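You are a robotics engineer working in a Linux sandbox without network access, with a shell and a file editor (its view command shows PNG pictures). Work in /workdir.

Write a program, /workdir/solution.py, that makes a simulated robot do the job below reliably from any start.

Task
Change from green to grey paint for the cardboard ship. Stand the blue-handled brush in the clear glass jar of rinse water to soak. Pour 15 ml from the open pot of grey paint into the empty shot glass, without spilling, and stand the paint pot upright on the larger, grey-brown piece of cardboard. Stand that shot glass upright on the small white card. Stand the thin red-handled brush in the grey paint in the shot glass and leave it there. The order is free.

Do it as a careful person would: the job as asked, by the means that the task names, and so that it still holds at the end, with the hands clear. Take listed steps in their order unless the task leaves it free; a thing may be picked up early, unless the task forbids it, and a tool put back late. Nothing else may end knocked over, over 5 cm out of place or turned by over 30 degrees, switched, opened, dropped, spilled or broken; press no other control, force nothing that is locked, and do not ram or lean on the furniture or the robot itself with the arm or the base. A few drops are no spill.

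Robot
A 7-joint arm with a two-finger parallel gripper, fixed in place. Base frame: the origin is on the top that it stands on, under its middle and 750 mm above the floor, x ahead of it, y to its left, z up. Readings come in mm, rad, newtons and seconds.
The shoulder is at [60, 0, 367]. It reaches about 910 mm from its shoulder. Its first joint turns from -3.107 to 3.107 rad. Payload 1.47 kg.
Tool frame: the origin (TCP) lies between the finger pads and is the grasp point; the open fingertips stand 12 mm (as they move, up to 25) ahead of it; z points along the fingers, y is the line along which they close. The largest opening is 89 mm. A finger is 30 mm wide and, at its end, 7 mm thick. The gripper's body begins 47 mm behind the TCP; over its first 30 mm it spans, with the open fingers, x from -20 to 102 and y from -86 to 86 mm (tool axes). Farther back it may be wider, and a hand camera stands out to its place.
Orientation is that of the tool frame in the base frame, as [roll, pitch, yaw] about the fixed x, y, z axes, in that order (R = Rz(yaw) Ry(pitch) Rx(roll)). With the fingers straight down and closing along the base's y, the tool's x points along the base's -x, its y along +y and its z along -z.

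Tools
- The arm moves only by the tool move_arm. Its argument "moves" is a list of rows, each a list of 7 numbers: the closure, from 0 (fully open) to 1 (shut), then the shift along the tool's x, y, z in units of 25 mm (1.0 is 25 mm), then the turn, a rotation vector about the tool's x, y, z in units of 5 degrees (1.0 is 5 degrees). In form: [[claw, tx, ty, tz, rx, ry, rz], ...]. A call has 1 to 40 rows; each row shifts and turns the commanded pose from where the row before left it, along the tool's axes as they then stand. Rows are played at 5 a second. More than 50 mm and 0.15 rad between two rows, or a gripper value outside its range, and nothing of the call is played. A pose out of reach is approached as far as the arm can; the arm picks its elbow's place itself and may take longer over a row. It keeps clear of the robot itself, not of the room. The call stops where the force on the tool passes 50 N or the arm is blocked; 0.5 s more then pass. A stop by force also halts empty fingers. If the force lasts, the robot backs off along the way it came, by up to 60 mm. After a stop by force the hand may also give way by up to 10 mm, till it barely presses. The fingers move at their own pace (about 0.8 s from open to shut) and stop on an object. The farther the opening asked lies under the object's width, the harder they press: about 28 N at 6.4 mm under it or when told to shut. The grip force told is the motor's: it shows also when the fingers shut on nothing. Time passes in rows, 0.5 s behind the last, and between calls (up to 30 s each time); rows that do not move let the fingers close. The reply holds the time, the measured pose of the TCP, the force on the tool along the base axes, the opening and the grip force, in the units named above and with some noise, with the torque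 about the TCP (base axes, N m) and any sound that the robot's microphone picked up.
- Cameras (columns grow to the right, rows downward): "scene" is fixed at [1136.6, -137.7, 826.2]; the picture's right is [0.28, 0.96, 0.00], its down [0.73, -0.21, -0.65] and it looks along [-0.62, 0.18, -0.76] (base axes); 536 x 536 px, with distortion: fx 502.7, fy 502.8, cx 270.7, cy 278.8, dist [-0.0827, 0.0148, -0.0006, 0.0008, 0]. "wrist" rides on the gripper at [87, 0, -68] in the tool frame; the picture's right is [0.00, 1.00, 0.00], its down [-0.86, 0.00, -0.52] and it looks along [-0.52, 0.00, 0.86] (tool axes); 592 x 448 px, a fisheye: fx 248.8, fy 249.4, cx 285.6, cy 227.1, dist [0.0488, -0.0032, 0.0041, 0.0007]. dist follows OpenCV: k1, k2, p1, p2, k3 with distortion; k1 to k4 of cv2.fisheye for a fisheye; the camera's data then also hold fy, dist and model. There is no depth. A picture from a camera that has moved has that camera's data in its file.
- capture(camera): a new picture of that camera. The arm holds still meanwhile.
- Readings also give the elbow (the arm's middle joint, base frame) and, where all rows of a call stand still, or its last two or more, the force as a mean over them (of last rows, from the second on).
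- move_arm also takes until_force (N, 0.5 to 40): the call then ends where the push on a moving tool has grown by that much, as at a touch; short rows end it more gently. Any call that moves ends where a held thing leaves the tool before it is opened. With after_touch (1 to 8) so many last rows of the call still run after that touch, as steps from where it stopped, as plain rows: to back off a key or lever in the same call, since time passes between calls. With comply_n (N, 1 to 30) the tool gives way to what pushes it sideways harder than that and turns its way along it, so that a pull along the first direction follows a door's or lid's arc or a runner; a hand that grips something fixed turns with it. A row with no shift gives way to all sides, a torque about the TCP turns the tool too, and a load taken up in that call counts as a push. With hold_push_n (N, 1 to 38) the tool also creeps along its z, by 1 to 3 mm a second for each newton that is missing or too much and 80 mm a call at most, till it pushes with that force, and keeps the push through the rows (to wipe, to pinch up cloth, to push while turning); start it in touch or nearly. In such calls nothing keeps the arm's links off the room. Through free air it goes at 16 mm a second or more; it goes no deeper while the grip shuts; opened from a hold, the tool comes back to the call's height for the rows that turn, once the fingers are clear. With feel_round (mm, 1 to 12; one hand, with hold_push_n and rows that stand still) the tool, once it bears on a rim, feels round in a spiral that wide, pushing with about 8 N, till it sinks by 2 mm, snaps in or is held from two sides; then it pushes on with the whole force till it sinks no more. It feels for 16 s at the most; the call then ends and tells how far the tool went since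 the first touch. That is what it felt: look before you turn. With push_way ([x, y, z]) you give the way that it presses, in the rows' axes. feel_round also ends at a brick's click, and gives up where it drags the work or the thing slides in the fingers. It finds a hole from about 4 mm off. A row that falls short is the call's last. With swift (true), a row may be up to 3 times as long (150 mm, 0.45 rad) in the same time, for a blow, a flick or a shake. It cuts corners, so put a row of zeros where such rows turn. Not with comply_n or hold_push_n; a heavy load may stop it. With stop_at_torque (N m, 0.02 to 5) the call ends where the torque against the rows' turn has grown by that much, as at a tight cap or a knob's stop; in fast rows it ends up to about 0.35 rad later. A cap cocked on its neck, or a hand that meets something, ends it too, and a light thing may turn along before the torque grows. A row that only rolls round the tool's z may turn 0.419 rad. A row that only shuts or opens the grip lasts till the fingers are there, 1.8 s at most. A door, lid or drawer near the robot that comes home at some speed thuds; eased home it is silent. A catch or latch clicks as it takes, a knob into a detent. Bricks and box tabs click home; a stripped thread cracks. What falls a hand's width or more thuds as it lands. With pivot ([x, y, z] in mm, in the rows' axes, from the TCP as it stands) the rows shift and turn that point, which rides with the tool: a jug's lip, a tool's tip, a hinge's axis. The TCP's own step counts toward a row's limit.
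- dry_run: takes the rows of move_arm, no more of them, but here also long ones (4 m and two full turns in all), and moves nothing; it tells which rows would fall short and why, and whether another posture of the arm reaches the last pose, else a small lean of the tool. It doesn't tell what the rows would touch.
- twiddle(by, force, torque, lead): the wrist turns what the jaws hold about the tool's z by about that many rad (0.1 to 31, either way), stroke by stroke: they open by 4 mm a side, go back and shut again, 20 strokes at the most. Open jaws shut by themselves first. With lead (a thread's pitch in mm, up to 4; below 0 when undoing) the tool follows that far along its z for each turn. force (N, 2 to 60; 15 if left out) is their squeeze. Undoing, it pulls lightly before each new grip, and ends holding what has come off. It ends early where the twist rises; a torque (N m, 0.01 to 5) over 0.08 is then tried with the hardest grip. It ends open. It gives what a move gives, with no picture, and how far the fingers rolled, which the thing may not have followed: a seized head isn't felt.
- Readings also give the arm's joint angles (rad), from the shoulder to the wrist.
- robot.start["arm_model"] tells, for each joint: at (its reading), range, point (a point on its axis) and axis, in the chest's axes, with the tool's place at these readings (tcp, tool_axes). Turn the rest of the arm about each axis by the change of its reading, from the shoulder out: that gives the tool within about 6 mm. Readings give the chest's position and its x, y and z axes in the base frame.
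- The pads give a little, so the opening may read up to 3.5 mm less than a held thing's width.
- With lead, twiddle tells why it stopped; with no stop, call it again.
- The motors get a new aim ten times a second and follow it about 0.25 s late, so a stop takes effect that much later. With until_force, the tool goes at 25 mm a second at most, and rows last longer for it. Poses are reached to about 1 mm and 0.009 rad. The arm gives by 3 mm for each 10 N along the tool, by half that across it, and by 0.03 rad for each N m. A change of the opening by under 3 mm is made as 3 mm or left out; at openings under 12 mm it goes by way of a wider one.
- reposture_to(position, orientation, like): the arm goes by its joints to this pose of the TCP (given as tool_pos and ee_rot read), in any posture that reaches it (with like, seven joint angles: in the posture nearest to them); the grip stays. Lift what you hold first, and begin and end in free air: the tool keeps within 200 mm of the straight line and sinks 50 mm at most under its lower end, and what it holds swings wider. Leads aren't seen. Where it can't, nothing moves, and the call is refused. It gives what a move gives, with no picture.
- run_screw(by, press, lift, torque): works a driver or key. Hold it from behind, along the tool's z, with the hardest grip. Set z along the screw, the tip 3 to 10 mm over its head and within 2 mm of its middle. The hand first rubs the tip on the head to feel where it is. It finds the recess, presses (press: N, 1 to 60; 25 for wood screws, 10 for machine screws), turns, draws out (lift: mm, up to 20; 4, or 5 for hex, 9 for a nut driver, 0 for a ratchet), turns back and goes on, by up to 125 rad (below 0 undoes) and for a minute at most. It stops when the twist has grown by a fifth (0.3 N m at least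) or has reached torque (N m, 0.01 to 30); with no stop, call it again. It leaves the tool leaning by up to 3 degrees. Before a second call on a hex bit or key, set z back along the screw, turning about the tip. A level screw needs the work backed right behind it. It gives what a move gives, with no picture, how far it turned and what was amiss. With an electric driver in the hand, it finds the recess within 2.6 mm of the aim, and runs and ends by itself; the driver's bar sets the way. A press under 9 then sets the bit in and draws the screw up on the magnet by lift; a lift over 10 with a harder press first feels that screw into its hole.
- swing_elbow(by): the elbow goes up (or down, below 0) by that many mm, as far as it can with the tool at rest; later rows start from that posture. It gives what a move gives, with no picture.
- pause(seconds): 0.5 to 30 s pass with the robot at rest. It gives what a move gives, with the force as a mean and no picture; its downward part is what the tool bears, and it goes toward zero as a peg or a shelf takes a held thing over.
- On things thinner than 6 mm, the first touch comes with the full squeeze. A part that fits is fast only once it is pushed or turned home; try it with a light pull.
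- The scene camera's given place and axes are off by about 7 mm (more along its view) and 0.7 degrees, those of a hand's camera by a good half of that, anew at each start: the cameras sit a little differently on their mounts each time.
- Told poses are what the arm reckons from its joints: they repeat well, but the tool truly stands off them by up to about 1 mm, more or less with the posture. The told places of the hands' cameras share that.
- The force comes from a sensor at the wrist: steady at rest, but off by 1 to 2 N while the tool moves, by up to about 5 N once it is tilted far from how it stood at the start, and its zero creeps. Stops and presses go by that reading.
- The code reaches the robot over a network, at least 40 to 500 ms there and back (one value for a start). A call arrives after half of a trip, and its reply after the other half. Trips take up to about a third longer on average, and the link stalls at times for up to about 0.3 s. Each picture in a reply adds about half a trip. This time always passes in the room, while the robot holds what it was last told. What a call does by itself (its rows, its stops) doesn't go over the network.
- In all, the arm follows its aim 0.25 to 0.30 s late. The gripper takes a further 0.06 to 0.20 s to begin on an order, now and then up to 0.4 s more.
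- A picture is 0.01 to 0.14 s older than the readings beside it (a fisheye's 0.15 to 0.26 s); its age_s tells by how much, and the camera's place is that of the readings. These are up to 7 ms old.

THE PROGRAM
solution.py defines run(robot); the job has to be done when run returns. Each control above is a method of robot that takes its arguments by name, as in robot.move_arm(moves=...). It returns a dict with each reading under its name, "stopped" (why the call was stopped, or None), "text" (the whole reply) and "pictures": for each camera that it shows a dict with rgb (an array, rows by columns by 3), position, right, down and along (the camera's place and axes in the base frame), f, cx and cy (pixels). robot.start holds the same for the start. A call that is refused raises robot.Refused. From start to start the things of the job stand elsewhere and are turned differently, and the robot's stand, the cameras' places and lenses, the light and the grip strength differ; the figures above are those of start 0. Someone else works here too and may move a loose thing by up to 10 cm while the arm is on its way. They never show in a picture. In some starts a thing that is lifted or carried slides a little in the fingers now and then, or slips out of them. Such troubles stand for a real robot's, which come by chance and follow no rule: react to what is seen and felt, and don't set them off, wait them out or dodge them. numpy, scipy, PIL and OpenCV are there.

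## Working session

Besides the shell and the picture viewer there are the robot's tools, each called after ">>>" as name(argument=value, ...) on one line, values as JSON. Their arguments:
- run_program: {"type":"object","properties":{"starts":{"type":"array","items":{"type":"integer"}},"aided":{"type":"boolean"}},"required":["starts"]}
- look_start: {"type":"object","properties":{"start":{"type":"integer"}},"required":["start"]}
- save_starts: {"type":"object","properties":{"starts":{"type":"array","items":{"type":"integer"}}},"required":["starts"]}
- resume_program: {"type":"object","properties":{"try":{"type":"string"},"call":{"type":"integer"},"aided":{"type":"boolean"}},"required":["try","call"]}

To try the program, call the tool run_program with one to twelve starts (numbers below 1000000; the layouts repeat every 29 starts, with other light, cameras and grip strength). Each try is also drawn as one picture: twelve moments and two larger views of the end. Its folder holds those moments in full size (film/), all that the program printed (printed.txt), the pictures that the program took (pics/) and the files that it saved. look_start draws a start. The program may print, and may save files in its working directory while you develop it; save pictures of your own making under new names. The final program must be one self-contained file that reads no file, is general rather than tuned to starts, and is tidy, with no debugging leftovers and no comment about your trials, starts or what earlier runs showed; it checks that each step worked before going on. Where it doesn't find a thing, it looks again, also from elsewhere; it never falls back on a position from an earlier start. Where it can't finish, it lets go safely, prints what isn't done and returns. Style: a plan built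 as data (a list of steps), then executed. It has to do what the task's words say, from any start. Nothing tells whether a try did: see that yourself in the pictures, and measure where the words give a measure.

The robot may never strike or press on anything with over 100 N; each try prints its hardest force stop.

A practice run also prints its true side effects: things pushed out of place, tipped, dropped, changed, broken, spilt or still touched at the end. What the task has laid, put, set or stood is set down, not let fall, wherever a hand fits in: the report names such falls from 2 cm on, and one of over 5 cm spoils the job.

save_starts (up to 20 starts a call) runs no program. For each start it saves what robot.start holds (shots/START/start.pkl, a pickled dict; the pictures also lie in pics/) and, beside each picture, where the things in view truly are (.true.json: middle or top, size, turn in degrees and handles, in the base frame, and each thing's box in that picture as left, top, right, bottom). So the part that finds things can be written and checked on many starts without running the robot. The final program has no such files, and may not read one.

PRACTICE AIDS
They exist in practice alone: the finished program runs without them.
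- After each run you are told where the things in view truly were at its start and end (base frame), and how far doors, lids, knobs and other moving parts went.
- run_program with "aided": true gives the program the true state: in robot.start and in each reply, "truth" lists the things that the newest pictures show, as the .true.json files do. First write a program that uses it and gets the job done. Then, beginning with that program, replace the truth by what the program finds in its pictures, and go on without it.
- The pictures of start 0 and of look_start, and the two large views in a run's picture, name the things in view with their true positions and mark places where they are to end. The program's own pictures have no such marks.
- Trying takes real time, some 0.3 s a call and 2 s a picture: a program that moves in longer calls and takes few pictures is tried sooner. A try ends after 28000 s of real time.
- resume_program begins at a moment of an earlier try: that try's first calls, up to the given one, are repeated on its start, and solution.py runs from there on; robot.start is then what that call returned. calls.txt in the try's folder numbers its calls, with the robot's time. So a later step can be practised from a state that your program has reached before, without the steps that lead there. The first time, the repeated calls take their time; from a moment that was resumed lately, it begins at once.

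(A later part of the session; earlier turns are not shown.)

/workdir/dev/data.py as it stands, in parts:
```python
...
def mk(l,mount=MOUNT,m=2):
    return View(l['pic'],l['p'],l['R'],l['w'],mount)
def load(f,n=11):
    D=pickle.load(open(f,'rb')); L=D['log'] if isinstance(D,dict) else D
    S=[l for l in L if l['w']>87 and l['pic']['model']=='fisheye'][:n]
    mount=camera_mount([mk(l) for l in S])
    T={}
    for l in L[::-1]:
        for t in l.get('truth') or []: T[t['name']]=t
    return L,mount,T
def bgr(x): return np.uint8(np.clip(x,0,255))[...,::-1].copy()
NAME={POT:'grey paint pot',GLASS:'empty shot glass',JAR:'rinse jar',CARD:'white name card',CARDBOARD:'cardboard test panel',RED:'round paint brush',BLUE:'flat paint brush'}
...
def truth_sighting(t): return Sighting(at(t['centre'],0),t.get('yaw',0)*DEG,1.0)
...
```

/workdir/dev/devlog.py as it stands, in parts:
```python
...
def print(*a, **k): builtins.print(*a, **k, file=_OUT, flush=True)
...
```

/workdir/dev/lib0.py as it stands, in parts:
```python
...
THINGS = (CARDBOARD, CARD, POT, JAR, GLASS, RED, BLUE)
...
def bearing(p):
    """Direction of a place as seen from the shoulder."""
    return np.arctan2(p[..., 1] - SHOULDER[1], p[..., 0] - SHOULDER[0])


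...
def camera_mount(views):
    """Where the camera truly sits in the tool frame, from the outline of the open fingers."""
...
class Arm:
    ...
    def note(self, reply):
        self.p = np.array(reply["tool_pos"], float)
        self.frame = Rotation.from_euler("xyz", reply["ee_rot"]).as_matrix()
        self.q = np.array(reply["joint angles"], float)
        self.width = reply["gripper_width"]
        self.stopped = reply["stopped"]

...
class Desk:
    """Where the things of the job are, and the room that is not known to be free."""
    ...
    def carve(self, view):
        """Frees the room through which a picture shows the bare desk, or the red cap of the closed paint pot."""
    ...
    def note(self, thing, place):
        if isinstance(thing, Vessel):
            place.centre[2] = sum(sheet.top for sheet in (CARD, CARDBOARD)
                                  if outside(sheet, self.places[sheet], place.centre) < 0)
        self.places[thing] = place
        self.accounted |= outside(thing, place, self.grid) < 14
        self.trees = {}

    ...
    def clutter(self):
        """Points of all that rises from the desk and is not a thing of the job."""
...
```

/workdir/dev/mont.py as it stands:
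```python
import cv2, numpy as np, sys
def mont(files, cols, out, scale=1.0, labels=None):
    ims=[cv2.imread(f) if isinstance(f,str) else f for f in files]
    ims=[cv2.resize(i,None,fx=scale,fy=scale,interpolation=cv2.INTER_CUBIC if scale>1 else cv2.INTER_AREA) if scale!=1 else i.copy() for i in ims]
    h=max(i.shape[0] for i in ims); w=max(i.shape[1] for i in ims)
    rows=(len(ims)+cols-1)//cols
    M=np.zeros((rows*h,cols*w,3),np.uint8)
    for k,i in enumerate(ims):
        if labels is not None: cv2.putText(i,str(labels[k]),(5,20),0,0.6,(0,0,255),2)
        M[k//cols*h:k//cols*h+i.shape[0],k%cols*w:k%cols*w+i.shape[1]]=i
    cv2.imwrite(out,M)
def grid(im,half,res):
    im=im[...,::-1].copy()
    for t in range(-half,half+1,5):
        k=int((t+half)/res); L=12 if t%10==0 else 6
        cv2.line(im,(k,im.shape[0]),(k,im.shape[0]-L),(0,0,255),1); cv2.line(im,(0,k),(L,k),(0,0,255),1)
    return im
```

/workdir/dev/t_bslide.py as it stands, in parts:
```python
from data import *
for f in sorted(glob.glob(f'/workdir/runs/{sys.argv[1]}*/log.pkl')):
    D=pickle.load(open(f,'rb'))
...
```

```bash
cd /workdir/dev; cat parts/40_arm.py parts/45_survey.py parts/62_seat.py devlog.py t_ship.py
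```

```text
# ---------------------------------------------------------------- the arm

class Chain:
    """The arm's kinematics, for many postures at once."""

    def __init__(self, start):
        model, axes = start["arm_model"], np.array(start["chest axes"], float).T
        origin = np.array(start["chest position"], float)
        self.zero, self.limits = np.array(model["at"]), np.array(model["range"])
        self.points = np.array(model["point"]) @ axes.T + origin
        self.axes = unit(np.array(model["axis"]) @ axes.T)
        self.cross = np.array([np.cross(np.eye(3), axis) for axis in self.axes])
        self.tcp = axes @ np.array(model["tcp"]) + origin
        self.tool = axes @ np.array(model["tool_axes"]).T

    def forward(self, q):
        """Tool places and orientations, and a point and the direction of each joint's axis."""
        frame, shift = np.tile(np.eye(3), (len(q), 1, 1)), np.zeros((len(q), 3))
        points, axes = [], []
        for point, axis, cross, angle in zip(self.points, self.axes, self.cross, (q - self.zero).T):
            points.append(frame @ point + shift)
            axes.append(frame @ axis)
            angle = angle[:, None, None]
            frame = frame @ (np.eye(3) + np.sin(angle) * cross + (1 - np.cos(angle)) * (cross @ cross))
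            shift = points[-1] - frame @ point
        return frame @ self.tcp + shift, frame @ self.tool, np.stack(points, 1), np.stack(axes, 1)

    def pose(self, q):
        return [value[0] for value in self.forward(q[None])[:2]]

    @staticmethod
    def seed(p, frame, bend):
        """Elbow-up postures to start solving from, with the wrist bent one way or the other."""
        q = np.tile([0.0, 0.5, 0.0, 1.7, 0.0, 0.0, 0.0], (len(p), 1))
        q[:, 0], q[:, 5] = bearing(p - 247 * frame[:, :, 2]), 0.8 * bend
        side = np.cross(UP, level(q[:, 0]))
        q[:, 6] = np.arctan2(-np.sum(side * frame[:, :, 0], 1), -np.sum(side * frame[:, :, 1], 1))
        return q

    def settle(self, q, error, rounds, ease, before_round=None):
        """Damped least squares within the joints' ranges. error(p, frame) is a shift and a turn, nan where free."""
        low, high = self.limits.T + [[0.08], [-0.08]]
        change = np.zeros_like(q)
        for _ in range(rounds):
            q = before_round(q) if before_round else q
            p, frame, points, axes = self.forward(q)
            miss = error(p, frame) / (300, 300, 300, 1, 1, 1)
            jacobian = np.concatenate([np.cross(axes, p[:, None] - points) / 300, axes], 2) * ~np.isnan(miss[:, None])
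            miss = np.nan_to_num(miss)
            weighted = jacobian * (ease * np.clip(np.where(change > 0, high - q, q - low) / 0.1, 1e-3, 1))[..., None]
            gram = np.swapaxes(jacobian, 1, 2) @ weighted + 2e-4 * np.eye(6)
            change = (weighted @ np.linalg.solve(gram, miss[..., None]))[..., 0]
            change *= np.minimum(1, 0.35 / (np.abs(change).max(1, keepdims=True) + 1e-9))
            q = np.clip(q + change, low, high)
        return q, 300 * np.linalg.norm(miss, axis=1)

    def solve(self, p, frame, q, rounds=30):
        """Postures near q for the poses, and the miss of each in mm."""
        return self.settle(q, lambda now, now_frame: np.hstack([p - now, turn_between(now_frame, frame)]), rounds,
                           np.array([1, 1, 0.03, 1, 1, 1, 1]))

    def bands(self, first, last, upright, count=17):
        """Short ways from postures to postures that hold the height, and keep an axis of the tool upright if one is given."""
        heights = np.linspace(self.forward(first)[0][:, 2], self.forward(last)[0][:, 2], count, axis=1).ravel()

        def tighten(q):
            q = q.reshape(len(first), count, 7)
            q[:, 0], q[:, -1] = first, last
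            q[:, 1:-1] = (q[:, :-2] + q[:, 1:-1] + q[:, 2:]) / 3
            return q.reshape(-1, 7)

        def error(p, frame):
            miss = np.full((len(p), 6), np.nan)
            miss[:, 2] = heights - p[:, 2]
            if upright is not None:
                miss[:, 3:5] = np.cross(frame @ upright, UP)[:, :2]
            return miss

        q = np.linspace(first, last, count, axis=1).reshape(-1, 7)
        return self.settle(q, error, 40, np.array([1, 1, 0.1, 1, 1, 1, 1]), tighten)[0].reshape(len(first), count, 7)

    def corners(self, path):
        """As few of a path's postures as give nearly the same path when joined by straight lines."""
        run_ = np.r_[0, np.cumsum(np.linalg.norm(np.diff(path, axis=0), axis=1) + 1e-6)]
        p, frames, _, _ = self.forward(path)
        short_p, short_frames, _, _ = self.forward(path[0] + (run_ / run_[-1])[:, None] * (path[-1] - path[0]))
        off = np.maximum(np.linalg.norm(p - short_p, axis=1) / 20, np.linalg.norm(turn_between(frames, short_frames), axis=1) / 0.12)
        if len(path) > 2 and (off.max() > 1 or np.linalg.norm(p[-1] - p[0]) > 400):
            k = np.argmax(off) if off.max() > 1 else len(path) // 2
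            return self.corners(path[:k + 1]) + self.corners(path[k:])
        return [path[-1]]


class Trouble(Exception):
    """A step did not work; it may be tried again."""


class Setback(Trouble):
    """Trouble that is worth only one more try, as when the arm has run into something."""


class Arm:
    """Moves the tool through poses given in the base frame, and takes pictures."""

    def __init__(self, robot):
        self.robot, self.chain = robot, Chain(robot.start)
        self.claw, self.mount, self.told_mounts = 0.0, MOUNT, []
        self.note(robot.start)
        self.aim = self.p, self.frame

    def note(self, reply):
        self.p = np.array(reply["tool_pos"], float)
        self.frame = Rotation.from_euler("xyz", reply["ee_rot"]).as_matrix()
        self.q = np.array(reply["joint angles"], float)
        self.width = reply["gripper_width"]
        self.stopped = reply["stopped"]

    def arrived(self, p, frame, slack=3):
        """Whether the tool stands at the pose; the next rows start from it if so."""
        there = (not self.stopped and np.linalg.norm(self.p - p) < slack
                 and np.linalg.norm(turn_between(self.frame, frame)) < slack / 120)
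        self.aim = (p, frame) if there else (self.p, self.frame)
        return there

    def rows(self, way, step, swing):
        """Rows of move_arm that lead straight from pose to pose, and the pose after each."""
        (p, frame), rows, poses = self.aim, [], []
        for goal, goal_frame in way:
            shift, spin = goal - p, turn_between(frame, goal_frame)
            count = int(max(np.linalg.norm(shift) / step, np.linalg.norm(spin) / swing, 0.01) + 0.999)
            for _ in range(count):
                row = [self.claw, *(shift @ frame / count / 25), *(spin @ frame / count / (5 * DEG))]
                rows.append([float(value) for value in row])
                p, frame = p + shift / count, turn(spin / count) @ frame
                poses.append((p, frame))
        return rows, poses

    def attempt(self, way, step=48, swing=0.14, **options):
        """Goes along the poses; tells whether the last one was reached."""
        rows, poses = self.rows(way, step, swing)
        for first in range(0, len(rows), 40):
            self.note(self.robot.move_arm(moves=rows[first:first + 40], **options))
            if not self.arrived(*poses[min(first + 40, len(rows)) - 1]):
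                return False
        return True

    def follow(self, way, step=48, swing=0.14, **options):
        if not self.attempt(way, step, swing, **options):
            raise Trouble(f"the arm stopped short ({self.stopped or 'out of reach'})")

    def go(self, p, frame=None, **options):
        self.follow([(p, self.aim[1] if frame is None else frame)], **options)

    def touch(self, p, force):
        """Creeps towards a place; tells whether something was met on the way."""
        self.attempt([(p, self.aim[1])], step=1.5, until_force=force)
        return bool(self.stopped)

    def swing_to(self, q, pose=None):
        """Goes by the joints to a posture; by way of rows where the arm will not."""
        p, frame = pose or self.chain.pose(q)
        try:
            self.note(self.robot.reposture_to(position=p.tolist(), like=q.tolist(),
                                              orientation=Rotation.from_matrix(frame).as_euler("xyz").tolist()))
        except self.robot.Refused as why:
            print('  refused', why)
            between = self.chain.forward(np.linspace(self.q, q, 3 + int(np.abs(q - self.q).max() / 0.1))[1:-1])
            self.attempt([*zip(*between[:2]), (p, frame)], step=30)
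        self.arrived(p, frame, 10)

    def travel(self, path, pose):
        """Follows a path of postures, which ends in the pose."""
        corners = self.chain.corners(path)
        for q in corners:
            before = self.q
            self.swing_to(q, pose if q is corners[-1] else None)
            if self.stopped and "left the tool" in self.stopped:
                raise Trouble("the load has slipped out of the fingers")
            if self.stopped:
                setback = Setback(f"the arm was stopped ({self.stopped})")
                self.swing_to(before)
                raise setback
        self.follow([pose])

    def open_to(self, width):
        self.claw = float(np.clip(1 - width / OPENING, 0, 1))
        self.note(self.robot.move_arm(moves=[[self.claw, 0, 0, 0, 0, 0, 0]] * 2))

    def look(self):
        picture = self.robot.capture(camera="wrist")["pictures"]["wrist"]
        self.told_mounts.append((picture["position"] - self.p) @ self.frame)
        p = picture["position"] - self.frame @ np.mean(self.told_mounts, 0)
        return View(picture, p, self.frame, self.width, self.mount)


def desk_sector(views):
    """The bearings between which the far part of the desk lies."""
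    bearings = np.arange(-110, 111) * DEG
    ring = polar(np.arange(720, 860, 10.0)[:, None], bearings, 0)
    votes = sum(seen & (wood > 0.7) for wood, seen in (view.read(ring, view.wood) for view in views))
    wood = ndimage.binary_opening((votes >= 2).mean(0) > 0.3, iterations=2)
    if not wood.any():
        raise Trouble("the desk is not in sight")
    return bearings[wood][[0, -1]]


def survey(arm, twist):
    """Pictures of the whole desk from high above it, and the bearing of its middle."""
    def look_from(radius, heading, pitch):
        p, frame = polar(radius, heading + twist, SURVEY_HEIGHT), facing(heading + twist, pitch * DEG)
        q, _ = arm.chain.solve(p[None], frame[None], arm.chain.seed(p[None], frame[None], 1))
        arm.travel(arm.chain.bands(arm.q[None], q, None)[0], (p, frame))
        return arm.look()

    side = 1 if bearing(arm.p) > 0 else -1
    views = [look_from(380, side * heading * DEG, 73) for heading in (72, 36, 0, -36, -72)]
    low, high = desk_sector(views)
    headings = low + (high - low) * np.array([0.15, 0.55, 0.95])[::side]
    views += [look_from(540, heading, 62) for heading in headings]
    views += [look_from(700, heading, 58) for heading in headings[::-1]]
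    views += [look_from(300, headings.mean() + side * heading * DEG, 86) for heading in (-22, 28)]
    arm.mount = camera_mount(views)
    for view in views:
        view.seat(arm.mount)
    return views, headings.mean()


# ---------------------------------------------------------------- how a thing sits in the hand

def seat_vessel(view, grip):
    """The grip with the vessel shifted to where the picture shows its rim."""
    thing = grip.thing
    shade = np.log(cv2.GaussianBlur(view.rgb.mean(2), (0, 0), 0.8) + 25) * (1 if thing is POT else -1)
    radii = np.array([16.35, 17.75, 19.15] if thing is POT else [16.2, 17.8, 18.6, 19.4, 21.0])
    rings = radii[:, None, None] * level(np.arange(0, 360, 8) * DEG) @ grip.axes.T
    top, shift = grip.foot + thing.top * grip.axes[:, 2], np.zeros(3)
    for steps, counts in (((0.9, 0.8, 0.9), (26, 1, 26)), ((0.3, 0.3, 0.3), (4, 2, 4))):
        shifts = shift + offsets(steps, counts)
        values = view.read(view.p + (top + shifts[:, None, None] + rings) @ view.frame.T, shade)[0]
        line = values[:, 1:-1].max(1)
        score = np.clip(np.minimum(line - values[:, 0], line - values[:, -1]), 0, 0.4).mean(1)
        shift = shifts[np.argmax(score - 0.001 * np.linalg.norm(shifts, axis=1))]
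    return replace(grip, foot=grip.foot + shift * (1, 0, 1)), score.max()


def seat_brush(view, grip):
    """The grip with the brush slid and turned to where the picture shows the two ends of its handle."""
    thing, axis = grip.thing, grip.axes[:, 2]
    pinch, near, best = -grip.foot[0] / axis[0], np.array([1.0, 3.0, 6.0]), np.zeros(4)
    colour = cv2.blur(np.clip(handle_hue(thing, view), 0, 1), (3, 1))

    def tint(along):
        points = (feet + aside[:, None] * (0, 1, 0))[:, None] + along[:, None] * (turns @ axis)[:, None]
        return view.read(view.p + points @ view.frame.T, colour)[0].mean(1)

    for steps, counts in (((2, 2, 1, 0.8), (32, 12, 5, 1)), ((0.7, 0.7, 0.5, 0.4), (3, 3, 2, 1))):
        choices = best + offsets(steps, counts)
        slide, swing, skew, aside = choices.T
        turns = turn(np.c_[0 * swing, swing, skew] * DEG)
        feet = grip.foot + pinch * axis - (pinch + slide)[:, None] * (turns @ axis)
        ends = tint(thing.head + near) - tint(thing.head - near) + tint(thing.length - near) - tint(thing.length + near)
        score = ends + tint(np.linspace(thing.head + 10, thing.length - 10, 8))
        k = np.argmax(score - np.abs(choices) @ (0.002, 0.008, 0.008, 0))
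        best = choices[k]
    return replace(grip, foot=feet[k], axes=turns[k] @ grip.axes), score[k] / 10


def stands_in(view, brush, vessel, place):
    """Whether the picture shows the brush's handle rising from the vessel."""
    choices = combinations(np.arange(0, 360, 3) * DEG, (0.8, 0.9, 0.95, 1.0, 1.05, 1.1))
    lines = np.array([np.linspace(*resting(brush, vessel, place, *choice), 30)[12:28] for choice in choices])
    tint, seen = view.read(lines, cv2.dilate(ramp(handle_hue(brush, view), 0.45, 0.7), disc(2)))
    score = (tint * seen).sum(1) / np.maximum(seen.sum(1), 8)
    print('  stands', choices[np.argmax(score)].round(2), score.max().round(2), seen[np.argmax(score)].sum())
    return score.max() > 0.82



# ---- development logging
import pickle, time, sys, traceback
import builtins
_OUT = open('dev.txt', 'w')
def print(*a, **k): builtins.print(*a, **k, file=_OUT, flush=True)
LOG = []; TAG = ['']; TRUTH = {}
def _wrap(robot):
    class W:
        start = robot.start; Refused = robot.Refused; calls = 0
        def __getattr__(s, name):
            f = getattr(robot, name)
            def g(**k):
                r = f(**k); W.calls += 1
                if isinstance(r, dict):
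                    if 'tool_pos' in r: W.last = r
                    for t in r.get('truth') or []:
                        old = TRUTH.get(t['name']); TRUTH[t['name']] = t
                    W.trace.append(dict(n=W.calls, name=name, tag=TAG[0], truth=r.get('truth'), **{a: r.get(a) for a in ('clock','tool_pos','ee_rot','gripper_width','force','stopped','joint angles')}))
                    if r.get('stopped') and 'as was asked' not in r['stopped']: print('  [stop]', W.calls, r['stopped'])
                    if name == 'capture':
                        l = W.last
                        LOG.append(dict(pic=list(r['pictures'].values())[0], p=np.array(l['tool_pos'], float), R=Rotation.from_euler('xyz', l['ee_rot']).as_matrix(), w=l['gripper_width'], truth=r.get('truth'), q=l['joint angles'], tag=sys._getframe(2).f_code.co_name + '/' + sys._getframe(3).f_code.co_name, n=W.calls))
                return r
            return g
    W.last = robot.start; W.trace = []
    return W()
_run = run
def run(robot):
    w = _wrap(robot); t0 = time.process_time()
    try: _run(w)
    except Exception as e: builtins.print('EXC', repr(e), [f'{f.name}:{f.lineno}' for f in traceback.extract_tb(e.__traceback__)[2:]])
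    builtins.print(' | '.join(x.strip() for x in open('dev.txt') if x.startswith(('  the ', '  no ', 'NOT', 'About'))))
    builtins.print('cpu', round(time.process_time() - t0), 'calls', w.calls, 'pics', len(LOG))
    pickle.dump(dict(log=LOG, start=robot.start, trace=w.trace), open('log.pkl', 'wb'))
NAME={POT:'grey paint pot',GLASS:'empty shot glass',JAR:'rinse jar',CARD:'white name card',CARDBOARD:'cardboard test panel',RED:'round paint brush',BLUE:'flat paint brush'}
def DEV(thing, place):
    t = TRUTH.get(NAME[thing])
    return '' if t is None else f"err {(place.centre[:2] - t['centre'][:2]).round(1)}"
def DEVG(job):
    g, a = job.grip, job.arm; t = TRUTH.get(NAME[g.thing])
    if t is None: return ''
    axis = a.frame @ g.axes[:, 2]; mid = a.p + a.frame @ g.foot + axis * (g.thing.top if isinstance(g.thing, Vessel) else g.thing.length) / 2
    tilt = np.arccos(axis[2]) / DEG; tilt = tilt if isinstance(g.thing, Vessel) else abs(90 - tilt)
    return f"inhand {((t['centre'] - mid) @ a.frame).round(1)} tilt {t['tilt']} vs {tilt:.0f}"
from data import *
for r in sys.argv[1:]:
  for f in sorted(glob.glob(f'/workdir/runs/{r}*/log.pkl')):
    D=pickle.load(open(f,'rb')); L=D['log']; T={}
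    for l in L[::-1]:
        for t in l.get('truth') or []: T[t['name']]=t
    mount=camera_mount([mk(l) for l in L[:13]]); V=[mk(l,mount) for l in L[:13]]
    d=Desk(V,np.mean([bearing(v.p) for v in V[5:8]]))
    for th in THINGS: d.note(th,truth_sighting(T[NAME[th]]))
    def rep():
        c=d.clutter(); s=T['cardboard ship']; near=c[np.linalg.norm(c[:,:2]-s['centre'][:2],axis=1)<200]
        return f"{near[:,2].max():.0f}/{np.linalg.norm(c-T['red flag']['centre'],axis=1).min():.0f}"
    a=rep()
    for l in L[13:-4]: d.carve(mk(l,mount))
    print(f.split('/')[-2],a,rep(),flush=True)
print(T['cardboard ship'],T['red flag'])
```

```bash
cd /workdir/dev; cat parts/60_plan.py
```

```text
# ---------------------------------------------------------------- grips, and ways for the hand

@dataclass
class Grip:
    """How a thing sits in the hand. A thing's own z runs from its foot (a brush's tip) to its top."""
    thing: object
    foot: np.ndarray    # in the tool frame
    axes: np.ndarray    # the thing's axes in the tool frame
    cost: float = 0.0

    def poses(self, foot, axes):
        """Tool poses that give the thing these poses."""
        frame = axes @ self.axes.T
        return foot - frame @ self.foot, frame

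    def spheres(self):
        if isinstance(self.thing, Vessel):
            heights, radius = np.array([15.0, 35.0]), self.thing.radius + 4
        else:
            heights, radius = np.linspace(4, self.thing.length, 14), 8.0
        return np.c_[self.foot + heights[:, None] * self.axes[:, 2], np.full(len(heights), radius)]


def make_grip(thing, pitch, height, ahead, cost, flipped=False):
    """The hand pitched down along the thing's x, with the TCP at a height on its axis or short of it."""
    axes = (facing(0, pitch * DEG) @ spun(np.pi * flipped)).T
    return Grip(thing, axes @ (ahead, 0, -height), axes, cost)


def grips(thing):
    """The grips that suit a thing."""
    if thing is POT:
        return [make_grip(thing, pitch, 30, 0, abs(pitch - 45) * 0.6) for pitch in (38, 45, 52, 59)]
    if thing is GLASS:
        return [make_grip(thing, pitch, height, ahead, 0.6 * (height - 31) + 1.2 * ahead + 0.1 * abs(pitch - 50))
                for pitch in (38, 44, 52, 62) for height, ahead in ((31, 0), (40, 0), (45, 6), (48, 11))]
    choice = []
    for pitch, flipped, cost in ((0, False, 0), (12, False, 24), (22, False, 44), (33, False, 90), (0, True, 30)):
        s, c = np.sin(pitch * DEG), np.cos(pitch * DEG)
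        ahead = fingertip(0) * c + PAD * s - thing.radius
        for pinch in thing.pinches:
            height = pinch + fingertip(0) * s - PAD * c * (pitch > 0)
            choice.append(make_grip(thing, pitch, height, ahead, cost + 0.016 * (pinch - thing.pinches[0]) ** 2, flipped))
    return choice


def hand_spheres(width):
    """Spheres (x, y, z, radius) around the hand, in the tool frame; the first eight are the pads."""
    tip, half = fingertip(width), width / 2
    pads = [(x, s * (half + 4.5), tip - z, 8) for x in (-8, 8) for z in (7, 22) for s in (1, -1)]
    sides = [(0, half + 11, tip - 44, 17), (0, half + 27, tip - 64, 19), (0, 0.4 * half + 50, -72, 18),
             (0, 28, -68, 23), (0, 22, -105, 32), (0, 16, -140, 38), (94, 7, -76, 23)]
    middle = [(-47, 0, -86, 21), (-47, 0, -110, 21), (55, 0, -100, 25), (0, 0, -185, 44), (0, 0, -230, 44), (0, 0, -275, 46)]
    return np.array(pads + [(x, s * y, z, r) for x, y, z, r in sides for s in (1, -1)] + middle)


def spun(angles):
    return turn(np.asarray(angles, float)[..., None] * UP)


def leaning(towards, lean):
    return turn(np.asarray(lean, float)[..., None] * level(towards + np.pi / 2))


def sequence(*poses):
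    """Stacks the poses of many candidate ways: places (ways, poses, 3) and frames (ways, poses, 3, 3)."""
    places, frames = zip(*poses)
    return np.stack(places, 1), np.stack(frames, 1)


def only(ways):
    """The poses of a single way."""
    return list(zip(ways[0][0], ways[1][0]))


def pick_ways(grip, place, choices):
    """Straight in along the fingers, or slanting inwards near the robot's own foot.

    A choice is the hand's heading for a vessel, and its roll for a brush."""
    thing, foot, axes = grip.thing, place.centre, spun(choices[:, 0])
    if isinstance(thing, Brush):
        foot = at(foot + thing.length / 2 * level(place.heading), thing.radius)
        axes = spun(place.heading + np.pi) @ turn([0, np.pi / 2, 0]) @ axes
    p, frame = grip.poses(foot, axes)
    back = -120 * frame[:, :, 2] + np.maximum(240 - span(p), 0)[:, None] * level(bearing(p))
    return sequence(*[(p + share * back, frame) for share in (1, 2 / 3, 1 / 3, 0)])


def place_ways(grip, place, choices):
    """From where the spot is in sight, over it and down. A choice is a heading and an offset from the spot."""
    heading = choices[:, 0]
    p, frame = grip.poses(place.centre + choices[:, 1:] @ np.eye(2, 3), spun(heading))
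    return sequence((p - 90 * level(heading) + 130 * UP, frame), (p + 70 * UP, frame), (p + 25 * UP, frame), (p, frame))


def pour_pose(grip, glass, heading, tilt):
    """The pot's lip just past the middle of the glass, as low as the pot's side and the fingertips let it come."""
    s, c = np.sin(tilt), np.cos(tilt)
    bulge, overlap = POT.radius - LIP, GLASS.radius + PAST
    side = min((overlap + bulge * c) * c / max(s, 0.01), POT.top * c + 4 * (1 - s)) + bulge * s + 6
    corner = ((PAD, 0, fingertip(2 * POT.radius)) - grip.foot) @ grip.axes - (LIP, 0, POT.top)
    rise, axes = max(side, corner @ (s, 0, -c) + 2.5), spun(heading) @ turn([0, tilt, 0])
    lip = glass.centre + (GLASS.top + rise) * UP + PAST * level(heading)
    return grip.poses(lip - axes @ (LIP, 0, POT.top), axes)


def pour_ways(grip, glass, choices):
    heading = choices[:, 0]
    p, frame = pour_pose(grip, glass, heading, 0.0)
    return sequence((p - 70 * level(heading) + 40 * UP, frame),
                    *[pour_pose(grip, glass, heading, tilt * DEG) for tilt in (0, 30, 50, 70, 90)])


def aimed(frame, sight, target, height):
    """The tool's places from which the camera, at a height over the target, has it in a direction of the tool frame."""
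    way = (frame @ np.asarray(sight)[..., None])[..., 0]
    return target + way * (height / way[:, 2])[:, None] - frame @ MOUNT


def stand_ways(grip, vessel, place, choices):
    """From where the vessel is in sight, over it, tip first down to the floor, over towards the rim, and away.

    A choice is a heading, the way to lean, and the side of the fingers on which the vessel is seen."""
    heading, towards, side = choices.T
    depth, inward = vessel.top - vessel.floor, -level(towards)
    floor = place.centre + vessel.floor * UP
    steep = leaning(towards, STEEP) @ spun(heading)
    entry = floor + 0.5 * depth * np.tan(STEEP) * inward
    over = entry + (depth + 25) * UP
    lean, below = (STEEP, 1.2) if grip.axes[0, 2] > 0 else (55 * DEG, 0.0)
    p, frame = grip.poses(over, leaning(heading, lean) @ spun(heading))
    sight = side[:, None] * (0, 0.65, 0) + (-below, 0, 1)
    lookout = aimed(frame, sight, place.centre, (p + frame @ MOUNT)[:, 2] + 15), frame
    out, gap = vessel.floor_radius - grip.thing.margin, vessel.mouth - grip.thing.margin - 1
    p, frame = grip.poses(floor + out * inward, leaning(towards, np.arctan2(out + gap, depth)) @ spun(heading))
    return sequence(lookout, grip.poses(over, steep), grip.poses(entry, steep), (p, frame), (p - 70 * frame[:, :, 2], frame))


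def clearances(chain, tree, p, frame, q, spheres):
    """For each pose, the least gap between the obstacles and the spheres or the forearm."""
    joints = chain.forward(q)[2]
    arm = np.stack([joints[:, 5] + share * (joints[:, 3] - joints[:, 5]) for share in (0, 0.25, 0.5)], 1)
    centres = np.concatenate([p[:, None] + spheres[:, :3] @ np.swapaxes(frame, 1, 2), arm], 1)
    radii = np.r_[spheres[:, 3], 62, 52, 52]
    gaps = tree.query(centres, distance_upper_bound=115)[0] - radii
    over = centres[:, 8:, 2] - radii[8:]
    return np.minimum(gaps.min(1), 2 * over.min(1))


def strain(chain, q, miss):
    """The cost of postures that are stretched, folded or twisted."""
    spare = REACH - np.linalg.norm(chain.forward(q)[2][:, 5] - SHOULDER, axis=1)
    excess = np.maximum(np.abs(q) - (3.0, 2.0, 0.2, 2.5, 2.0, 2.4, 2.7), 0)
    return (UNREACHED * (miss > 1) + 300 * (spare < 2) + 0.12 * np.maximum(18 - spare, 0) ** 2
            + excess @ (0, 0, 15, 25, 20, 20, 25) + 300 * np.maximum(q[:, 3] - 3.04, 0))


def crowding(gap, wanted=30):
    return 0.04 * np.maximum(wanted - gap, 0) ** 2 + 12 * np.maximum(6 - gap, 0)


@dataclass
class Way:
    cost: float
    gap: float
    choice: np.ndarray
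    start: tuple        # the pose in which it begins
    q: np.ndarray       # and the posture


class Planner:
    """Chooses grips and ways that the arm can reach and that keep clear of things."""

    def __init__(self, arm, desk):
        self.arm, self.chain, self.desk = arm, arm.chain, desk
        self.failed = []    # where ways began that did not work

    def best(self, ways, choices, costs, tree, width, load=None):
        """The cheapest of the candidate ways, each tried with the wrist bent either way."""
        places, frames, choices, costs = (np.concatenate([value, value]) for value in (*ways, choices, costs))
        q = self.chain.seed(places[:, 0], frames[:, 0], np.repeat((1, -1), len(costs) // 2))
        spheres, postures, worst, gap = hand_spheres(width), [], 0, np.inf
        for p, frame in zip(np.swapaxes(places, 0, 1), np.swapaxes(frames, 0, 1)):
            q, miss = self.chain.solve(p, frame, q, 14 if postures else 30)
            worst = np.maximum(worst, strain(self.chain, q, miss))
            carried = spheres if postures or not load else np.vstack([spheres, load.spheres()])
            gap = np.minimum(gap, clearances(self.chain, tree, p, frame, q, carried))
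            postures.append(q)
        swing = np.abs(np.diff(postures, axis=0)).max((0, 2))
        total = (costs + worst + crowding(gap) + 20 * np.maximum(swing - 0.7, 0)
                 + 0.7 * np.abs(postures[0] - self.arm.q)[:, 4:].sum(1))
        for start in self.failed:
            total += 15 * (np.linalg.norm(places[:, 0] - start, axis=1) < 30)
        k = np.argmin(total)
        return Way(total[k], gap[k], choices[k:k + 1], (places[k, 0], frames[k, 0]), postures[0][k])

    @staticmethod
    def headings(place, step):
        return bearing(place.centre) + np.arange(-(150 // step), 150 // step + 1) * step * DEG

    @staticmethod
    def slant(place, headings):
        return 2 * (headings - bearing(place.centre)) ** 2

    def pick(self, grip):
        thing = grip.thing
        place = self.desk.places[thing]
        if isinstance(thing, Vessel):
            choices = self.headings(place, 7)[:, None]
            costs = self.slant(place, choices[:, 0])
        else:
            choices = np.array([[0], [5], [-5], [10], [-10]]) * DEG
            costs = 0.6 * (choices[:, 0] / DEG) ** 2 + 70 * self.treads_on_sheet(grip, place)
        return self.best(pick_ways(grip, place, choices), choices, costs, self.desk.obstacles(thing), thing.gape)

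    def treads_on_sheet(self, grip, place):
        """Whether a finger would come down on a sheet that lies beside the brush."""
        p, frame = only(pick_ways(grip, place, np.zeros((1, 1))))[-1]
        half = grip.thing.gape / 2 + 7
        tips = p + combinations((-PAD, 0, PAD), (-half, half), (fingertip(0),)) @ frame.T
        return any(outside(sheet, self.desk.places[sheet], tips).min() < 4 for sheet in (CARD, CARDBOARD))

    def place(self, grip, place, sheet=None):
        """On a sheet, the vessel may stand off the middle as long as it stays well inside."""
        offsets = np.zeros((1, 2))
        if sheet:
            room = np.array([sheet.length, sheet.width]) / 2 - 27
            offsets = (combinations((-1, -0.5, 0, 0.5, 1), (-1, 0, 1)) * room) @ spun(place.heading)[:2, :2].T
        headings = self.headings(place, 10)
        choices = np.c_[np.repeat(headings, len(offsets)), np.tile(offsets, (len(headings), 1))]
        costs = self.slant(place, choices[:, 0]) + 0.7 * np.hypot(choices[:, 1], choices[:, 2])
        tree = self.desk.obstacles(grip.thing)
        costs += 3 * crowding(tree.query(place.centre + choices[:, 1:] @ np.eye(2, 3) + 10 * UP)[0] - grip.thing.radius, 20)
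        return self.best(place_ways(grip, place, choices), choices, costs, tree, grip.thing.gape)

    def pour(self, grip, glass):
        choices = self.headings(glass, 7)[:, None]
        return self.best(pour_ways(grip, glass, choices), choices, self.slant(glass, choices[:, 0]),
                         self.desk.obstacles(POT, GLASS), 2 * POT.radius)

    def stand(self, grip, vessel):
        """The brush is to lean away from whatever the hand has yet to get at."""
        brush, place = grip.thing, self.desk.places[vessel]
        choices = combinations(self.headings(place, 20), bearing(place.centre) + np.arange(0, 360, 30) * DEG, (1, -1))
        costs = self.slant(place, choices[:, 0])
        handles = [np.linspace(*resting(brush, vessel, place, towards), 8)[4:] for towards in choices[:, 1]]
        costs += crowding(self.desk.obstacles(brush, vessel).query(handles)[0].min(1), 45)
        for other in (RED, BLUE, GLASS, JAR):
            if other not in (brush, vessel) and not self.desk.standing:
                apart = np.linalg.norm((handles - self.desk.places[other].centre)[..., :2], axis=-1).min(1)
                costs += 0.15 * np.maximum(220 - apart, 0)
        return self.best(stand_ways(grip, vessel, place, choices), choices, costs, self.desk.obstacles(brush), RELEASE, grip)

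    def viewpoint(self, centre, grip):
        """A pose from which the camera has the place in the free part of its picture."""
        choices = combinations(self.headings(Sighting(centre, 0.0, 1.0), 30), np.array([50, 65, 80]) * DEG, (250, 310, 370))
        heading, pitch, height = choices.T
        frame, sight = facing(heading, pitch), (-0.2, 0, 1)
        if grip and isinstance(grip.thing, Vessel):
            frame = spun(heading) @ grip.axes.T
        elif grip:
            frame, sight = facing(heading, pitch / 2), (-0.7, 0.6, 1)
        p = aimed(frame, sight, centre, height)
        costs = 2 * (heading - bearing(centre)) ** 2 + 0.05 * height + 10 * (1 + frame[:, 2] @ unit(np.array(sight)))
        return self.best(sequence((p, frame), (p - 30 * UP, frame)), choices, costs,
                         self.desk.obstacles(*([grip.thing] if grip else [])), OPENING, grip)

    def way_out(self, grip):
        """The nearest place at the hand's height from which it can rise without its load meeting anything overhead."""
        shifts, spheres = offsets((30, 30, 0), (3, 3, 0)), np.vstack([hand_spheres(self.arm.width), grip.spheres()])
        ways = np.concatenate([np.linspace(0.25, 1, 4)[:, None, None] * shifts, shifts + np.arange(20, 121, 20)[:, None, None] * UP])
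        centres = self.arm.p + ways[:, :, None] + spheres[:, :3] @ self.arm.frame.T
        gaps = (self.desk.obstacles(grip.thing).query(centres)[0] - spheres[:, 3]).min(2)
        return self.arm.p + shifts[np.argmin(crowding(gaps, 12).sum(0) + 0.5 * np.linalg.norm(shifts, axis=1))]

    def route(self, way, grip):
        """Postures that lead up, no higher than is needed, and those that lead across and down to the start of a way."""
        arm, chain = self.arm, self.chain
        spheres = np.vstack([hand_spheres(arm.width)] + ([grip.spheres()] if grip else []))
        tree = self.desk.obstacles(*([grip.thing] if grip else []))
        upright = grip.axes[:, 2] if grip and isinstance(grip.thing, Vessel) else None
        heights = np.arange(100, 501, 40)
        poses = np.array([arm.p, way.start[0]]), np.array([arm.frame, way.start[1]])
        ladder = [np.array([arm.q, way.q])]
        for height in heights:
            raised = np.c_[poses[0][:, :2], np.maximum(poses[0][:, 2], height)]
            ladder.append(chain.solve(raised, poses[1], ladder[-1], 8)[0])
        ups, downs = np.swapaxes(ladder, 0, 1)
        best, least = None, np.inf
        for k, band in enumerate(chain.bands(ups[1:], downs[1:], upright)):
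            q = np.linspace(band[:-1], band[1:], 3, endpoint=False).reshape(-1, 7)
            p, frames, _, _ = chain.forward(q)
            lowest = (p[:, None, 2] + frames[:, 2] @ spheres[:, :3].T - spheres[:, 3]).min()
            tilt = 0 if upright is None else np.arccos(min(1, (frames @ upright)[:, 2].min())) / DEG
            cost = (crowding(clearances(chain, tree, p, frames, q, spheres).min() - 15, 40) + 0.03 * heights[k]
                    + 0.5 * max(JAR.top + 10 - lowest, 0) + 0.2 * tilt ** 2 + 200 * max(q[:, 3].max() - 2.85, 0))
            if cost < least:
                best, least, info = (ups[:k + 2], np.vstack([band, downs[k::-1]])), cost, (heights[k], round(cost), round(tilt))
        print('route', *info, end=' ')
        return best

    def grip(self, thing, *uses):
        """The grip that serves best for picking the thing up and for all that follows, and its cost."""
        rated = sorted(((grip.cost + self.pick(grip).cost, grip) for grip in grips(thing)), key=lambda pair: pair[0])
        best, least = None, np.inf
        for cost, grip in rated:
            for use in uses:
                cost += use(grip).cost if cost < least else 0
            if cost < least:
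                best, least = grip, cost
        return best, least

    def pouring_place(self, pot_grip):
        """Where the glass is, if it can be poured into there, or else a free spot on the bare desk."""
        here = self.desk.places[GLASS]
        staying = self.pour(pot_grip, here).cost
        if staying < 20:
            return here
        spots = self.desk.grid[::3, ::3][ndimage.binary_erosion(self.desk.top, iterations=9)[::3, ::3]]
        spots = spots[(span(spots) > 380) & (span(spots) < 700) & (np.abs(bearing(spots) - bearing(self.desk.centre)) < 45 * DEG)]
        room = np.minimum.reduce([self.desk.obstacles(GLASS).query(spots + 10 * UP)[0] - 20]
                                 + [outside(sheet, self.desk.places[sheet], spots) + 25 for sheet in (CARD, CARDBOARD)])
        costs = 10 + 0.015 * np.linalg.norm(spots - here.centre, axis=1) + crowding(room - 20)
        promise, glass_grip, rated = np.minimum(room, 110) - 3 * costs, grips(GLASS)[4], [(staying, here)]
        for _ in range(12):
            k = np.argmax(promise)
            promise[np.linalg.norm(spots - spots[k], axis=1) < 45] = -np.inf
            spot = Sighting(spots[k], 0.0, 1.0)
            rated.append((costs[k] + self.pour(pot_grip, spot).cost + self.place(glass_grip, spot).cost, spot))
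        return min(rated, key=lambda pair: pair[0])[1]


def resting(brush, vessel, place, towards, share=1.0):
    """The two ends of a brush that leans in a vessel, by a share of the most that it can."""
    out = (vessel.floor_radius + vessel.mouth - 6) * share
    rim = place.centre + vessel.top * UP + (vessel.mouth - 3) * level(towards)
    tip = rim - out * level(towards) - (vessel.top - vessel.floor) * UP
    return tip, tip + brush.length * unit(rim - tip)
```

```bash
cd /workdir/dev; cat data.py; cat > t_ship2.py <<'E'
from data import *
f=glob.glob(f'/workdir/runs/{sys.argv[1]}*/log.pkl')[0]
D=pickle.load(open(f,'rb')); L=D['log']; T={}
for l in L[::-1]:
    for t in l.get('truth') or []: T[t['name']]=t
mount=camera_mount([mk(l) for l in L[:13]]); V=[mk(l,mount) for l in L[:13]]
d=Desk(V,np.mean([bearing(v.p) for v in V[5:8]]))
for th in THINGS: d.note(th,truth_sighting(T[NAME[th]]))
s=T['cardboard ship']; print(s, T['red flag'])
def rep():
    c=d.clutter(); near=c[np.linalg.norm(c[:,:2]-s['centre'][:2],axis=1)<200]
    return [(int(z),int((near[:,2]==z).sum())) for z in np.unique(near[:,2]) if z>=88]
print(rep())
for i,l in enumerate(L[13:]):
    d.carve(mk(l,mount)); print(i+13,l['tag'],l['p'].round(),rep())
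E
python3 t_ship2.py 031_start48
```

```text
import sys,pickle,glob,json,time; sys.path.insert(0,'/workdir/dev')
from lib0 import *
from mont import *
np.set_printoptions(precision=2,suppress=True,linewidth=170)
def mk(l,mount=MOUNT,m=2):
    return View(l['pic'],l['p'],l['R'],l['w'],mount)
def load(f,n=11):
    D=pickle.load(open(f,'rb')); L=D['log'] if isinstance(D,dict) else D
    S=[l for l in L if l['w']>87 and l['pic']['model']=='fisheye'][:n]
    mount=camera_mount([mk(l) for l in S])
    T={}
    for l in L[::-1]:
        for t in l.get('truth') or []: T[t['name']]=t
    return L,mount,T
def bgr(x): return np.uint8(np.clip(x,0,255))[...,::-1].copy()
NAME={POT:'grey paint pot',GLASS:'empty shot glass',JAR:'rinse jar',CARD:'white name card',CARDBOARD:'cardboard test panel',RED:'round paint brush',BLUE:'flat paint brush'}
def err(th,s,t):
    e=np.linalg.norm(s.centre[:2]-t['centre'][:2]); a=0
    if isinstance(th,Brush): a=wrap(s.heading-t['yaw']*DEG)/DEG
    if isinstance(th,Sheet): a=wrap(2*(s.heading-t['yaw']*DEG))/2/DEG
    return e,a
def truth_sighting(t): return Sighting(at(t['centre'],0),t.get('yaw',0)*DEG,1.0)
def surveys(): return sorted(glob.glob('/workdir/runs/00[89]_*/log.pkl'),key=lambda f:int(f.split('start')[1].split('/')[0]))
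def mkdesk(f):
    L,mount,T=load(f); V=[mk(l,mount) for l in L[:11]]
    d=Desk(V,np.mean([bearing(v.p) for v in V[5:]]))
    for th in THINGS: d.note(th,truth_sighting(T[NAME[th]]))
    return d,V,T
{'name': 'cardboard ship', 'centre': [684.0, -235.0, 93.0], 'size': [422.0, 140.0, 186.0], 'yaw': 174.0, 'tilt': 0, 'foot_top_z': [0.0, 186.0]} {'name': 'red flag', 'centre': [662.0, -234.0, 188.0], 'size': [14.0, 3.0, 43.0], 'yaw': 174.0, 'tilt': 0, 'foot_top_z': [166.0, 209.0]}
[(88, 167), (96, 122), (104, 93), (112, 54), (120, 38), (128, 21), (136, 18), (144, 12), (152, 7), (160, 3), (168, 2)]
13 look/come_to [672.  63. 125.] [(88, 164), (96, 119), (104, 90), (112, 53), (120, 38), (128, 21), (136, 18), (144, 12), (152, 7), (160, 3), (168, 2)]
14 look/take [712.  67.  78.] [(88, 152), (96, 107), (104, 86), (112, 50), (120, 38), (128, 21), (136, 18), (144, 12), (152, 7), (160, 3), (168, 2)]
15 look/take [748.  70.  55.] [(88, 152), (96, 107), (104, 86), (112, 50), (120, 38), (128, 21), (136, 18), (144, 12), (152, 7), (160, 3), (168, 2)]
16 look/ready_glass [625.  25. 162.] [(88, 134), (96, 95), (104, 73), (112, 45), (120, 31), (128, 18), (136, 16), (144, 12), (152, 7), (160, 3), (168, 2)]
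17 look/set_down [641.  26. 125.] [(88, 127), (96, 90), (104, 68), (112, 44), (120, 31), (128, 18), (136, 16), (144, 12), (152, 7), (160, 3), (168, 2)]
18 look/come_to [342.  96. 115.] [(88, 127), (96, 90), (104, 68), (112, 44), (120, 31), (128, 18), (136, 16), (144, 12), (152, 7), (160, 3), (168, 2)]
19 look/take [275.  94.  72.] [(88, 127), (96, 90), (104, 68), (112, 44), (120, 31), (128, 18), (136, 16), (144, 12), (152, 7), (160, 3), (168, 2)]
20 look/take [236. 110.  54.] [(88, 127), (96, 90), (104, 68), (112, 44), (120, 31), (128, 18), (136, 16), (144, 12), (152, 7), (160, 3), (168, 2)]
21 look/come_to [710. -55. 130.] [(88, 127), (96, 90), (104, 68), (112, 44), (120, 31), (128, 18), (136, 16), (144, 12), (152, 7), (160, 3), (168, 2)]
22 look/gauge [712.   8.  94.] [(88, 127), (96, 90), (104, 68), (112, 44), (120, 31), (128, 18), (136, 16), (144, 12), (152, 7), (160, 3), (168, 2)]
23 look/gauge [712.  10.  94.] [(88, 127), (96, 90), (104, 68), (112, 44), (120, 31), (128, 18), (136, 16), (144, 12), (152, 7), (160, 3), (168, 2)]
24 look/gauge [713.   9.  94.] [(88, 127), (96, 90), (104, 68), (112, 44), (120, 31), (128, 18), (136, 16), (144, 12), (152, 7), (160, 3), (168, 2)]
25 look/gauge [713.   8.  93.] [(88, 127), (96, 90), (104, 68), (112, 44), (120, 31), (128, 18), (136, 16), (144, 12), (152, 7), (160, 3), (168, 2)]
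26 look/gauge [712.   8.  93.] [(88, 127), (96, 90), (104, 68), (112, 44), (120, 31), (128, 18), (136, 16), (144, 12), (152, 7), (160, 3), (168, 2)]
27 look/gauge [712.   9.  93.] [(88, 127), (96, 90), (104, 68), (112, 44), (120, 31), (128, 18), (136, 16), (144, 12), (152, 7), (160, 3), (168, 2)]
28 look/come_to [411.  51. 159.] [(88, 125), (96, 90), (104, 68), (112, 44), (120, 31), (128, 18), (136, 16), (144, 12), (152, 7), (160, 3), (168, 2)]
29 look/set_down [412.  51. 117.] [(88, 125), (96, 90), (104, 68), (112, 44), (120, 31), (128, 18), (136, 16), (144, 12), (152, 7), (160, 3), (168, 2)]
30 look/come_to [624.  59. 114.] [(88, 122), (96, 90), (104, 67), (112, 38), (120, 24), (128, 17), (136, 16), (144, 12), (152, 7), (160, 3), (168, 2)]
31 look/take [669.  44.  77.] [(88, 113), (96, 82), (104, 64), (112, 36), (120, 22), (128, 17), (136, 16), (144, 12), (152, 7), (160, 3), (168, 2)]
32 look/take [713.  29.  65.] [(88, 104), (96, 74), (104, 57), (112, 30), (120, 19), (128, 16), (136, 16), (144, 12), (152, 7), (160, 3), (168, 2)]
33 look/come_to [789. 110. 173.] [(88, 77), (96, 50), (104, 39), (112, 22), (120, 19), (128, 16), (136, 16), (144, 12), (152, 7), (160, 3), (168, 2)]
34 look/set_down [785. 108. 115.] [(88, 77), (96, 50), (104, 39), (112, 22), (120, 19), (128, 16), (136, 16), (144, 12), (152, 7), (160, 3), (168, 2)]
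35 look/come_to [632.  82. 145.] [(88, 46), (96, 23), (104, 6)]
36 look/come_to [632.  81. 145.] [(88, 46), (96, 23), (104, 6)]
37 look/come_to [589.  51. 145.] [(88, 46), (96, 23), (104, 6)]
38 look/take [589.  47.  50.] [(88, 46), (96, 23), (104, 6)]
39 look/come_to [ 112. -169.  263.] [(88, 45), (96, 21), (104, 6)]
40 look/stand_in [ 344. -146.  249.] [(88, 45), (96, 21), (104, 6)]
41 look/need_standing [ 312. -182.  169.] [(88, 44), (96, 21), (104, 6)]
42 look/come_to [ 313. -355.  145.] [(88, 44), (96, 21), (104, 6)]
43 look/take [ 312. -356.   49.] [(88, 44), (96, 21), (104, 6)]
44 look/come_to [792.  10. 178.] [(88, 5), (96, 1)]
45 look/stand_in [865. 115. 193.] [(88, 5), (96, 1)]
46 look/need_standing [810. 115. 141.] [(88, 5), (96, 1)]
```

```bash
cd /workdir/dev; cat > t_v.py <<'E'
from data import *
f=glob.glob(f'/workdir/runs/{sys.argv[1]}*/log.pkl')[0]
D=pickle.load(open(f,'rb')); L=D['log']
mount=camera_mount([mk(l) for l in L[:13]])
rows=[]
for i in map(int,sys.argv[2:]):
    v=mk(L[i],mount)
    m=np.uint8((v.wood>0.68)*255*(0.3+0.7*v.clear))
    rows.append(np.hstack([bgr(v.rgb),np.dstack([m]*3)]))
cv2.imwrite('/workdir/view/a.png',np.vstack(rows))
E
python3 t_v.py 031_start48 35 44
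```

```text
(no output)
```

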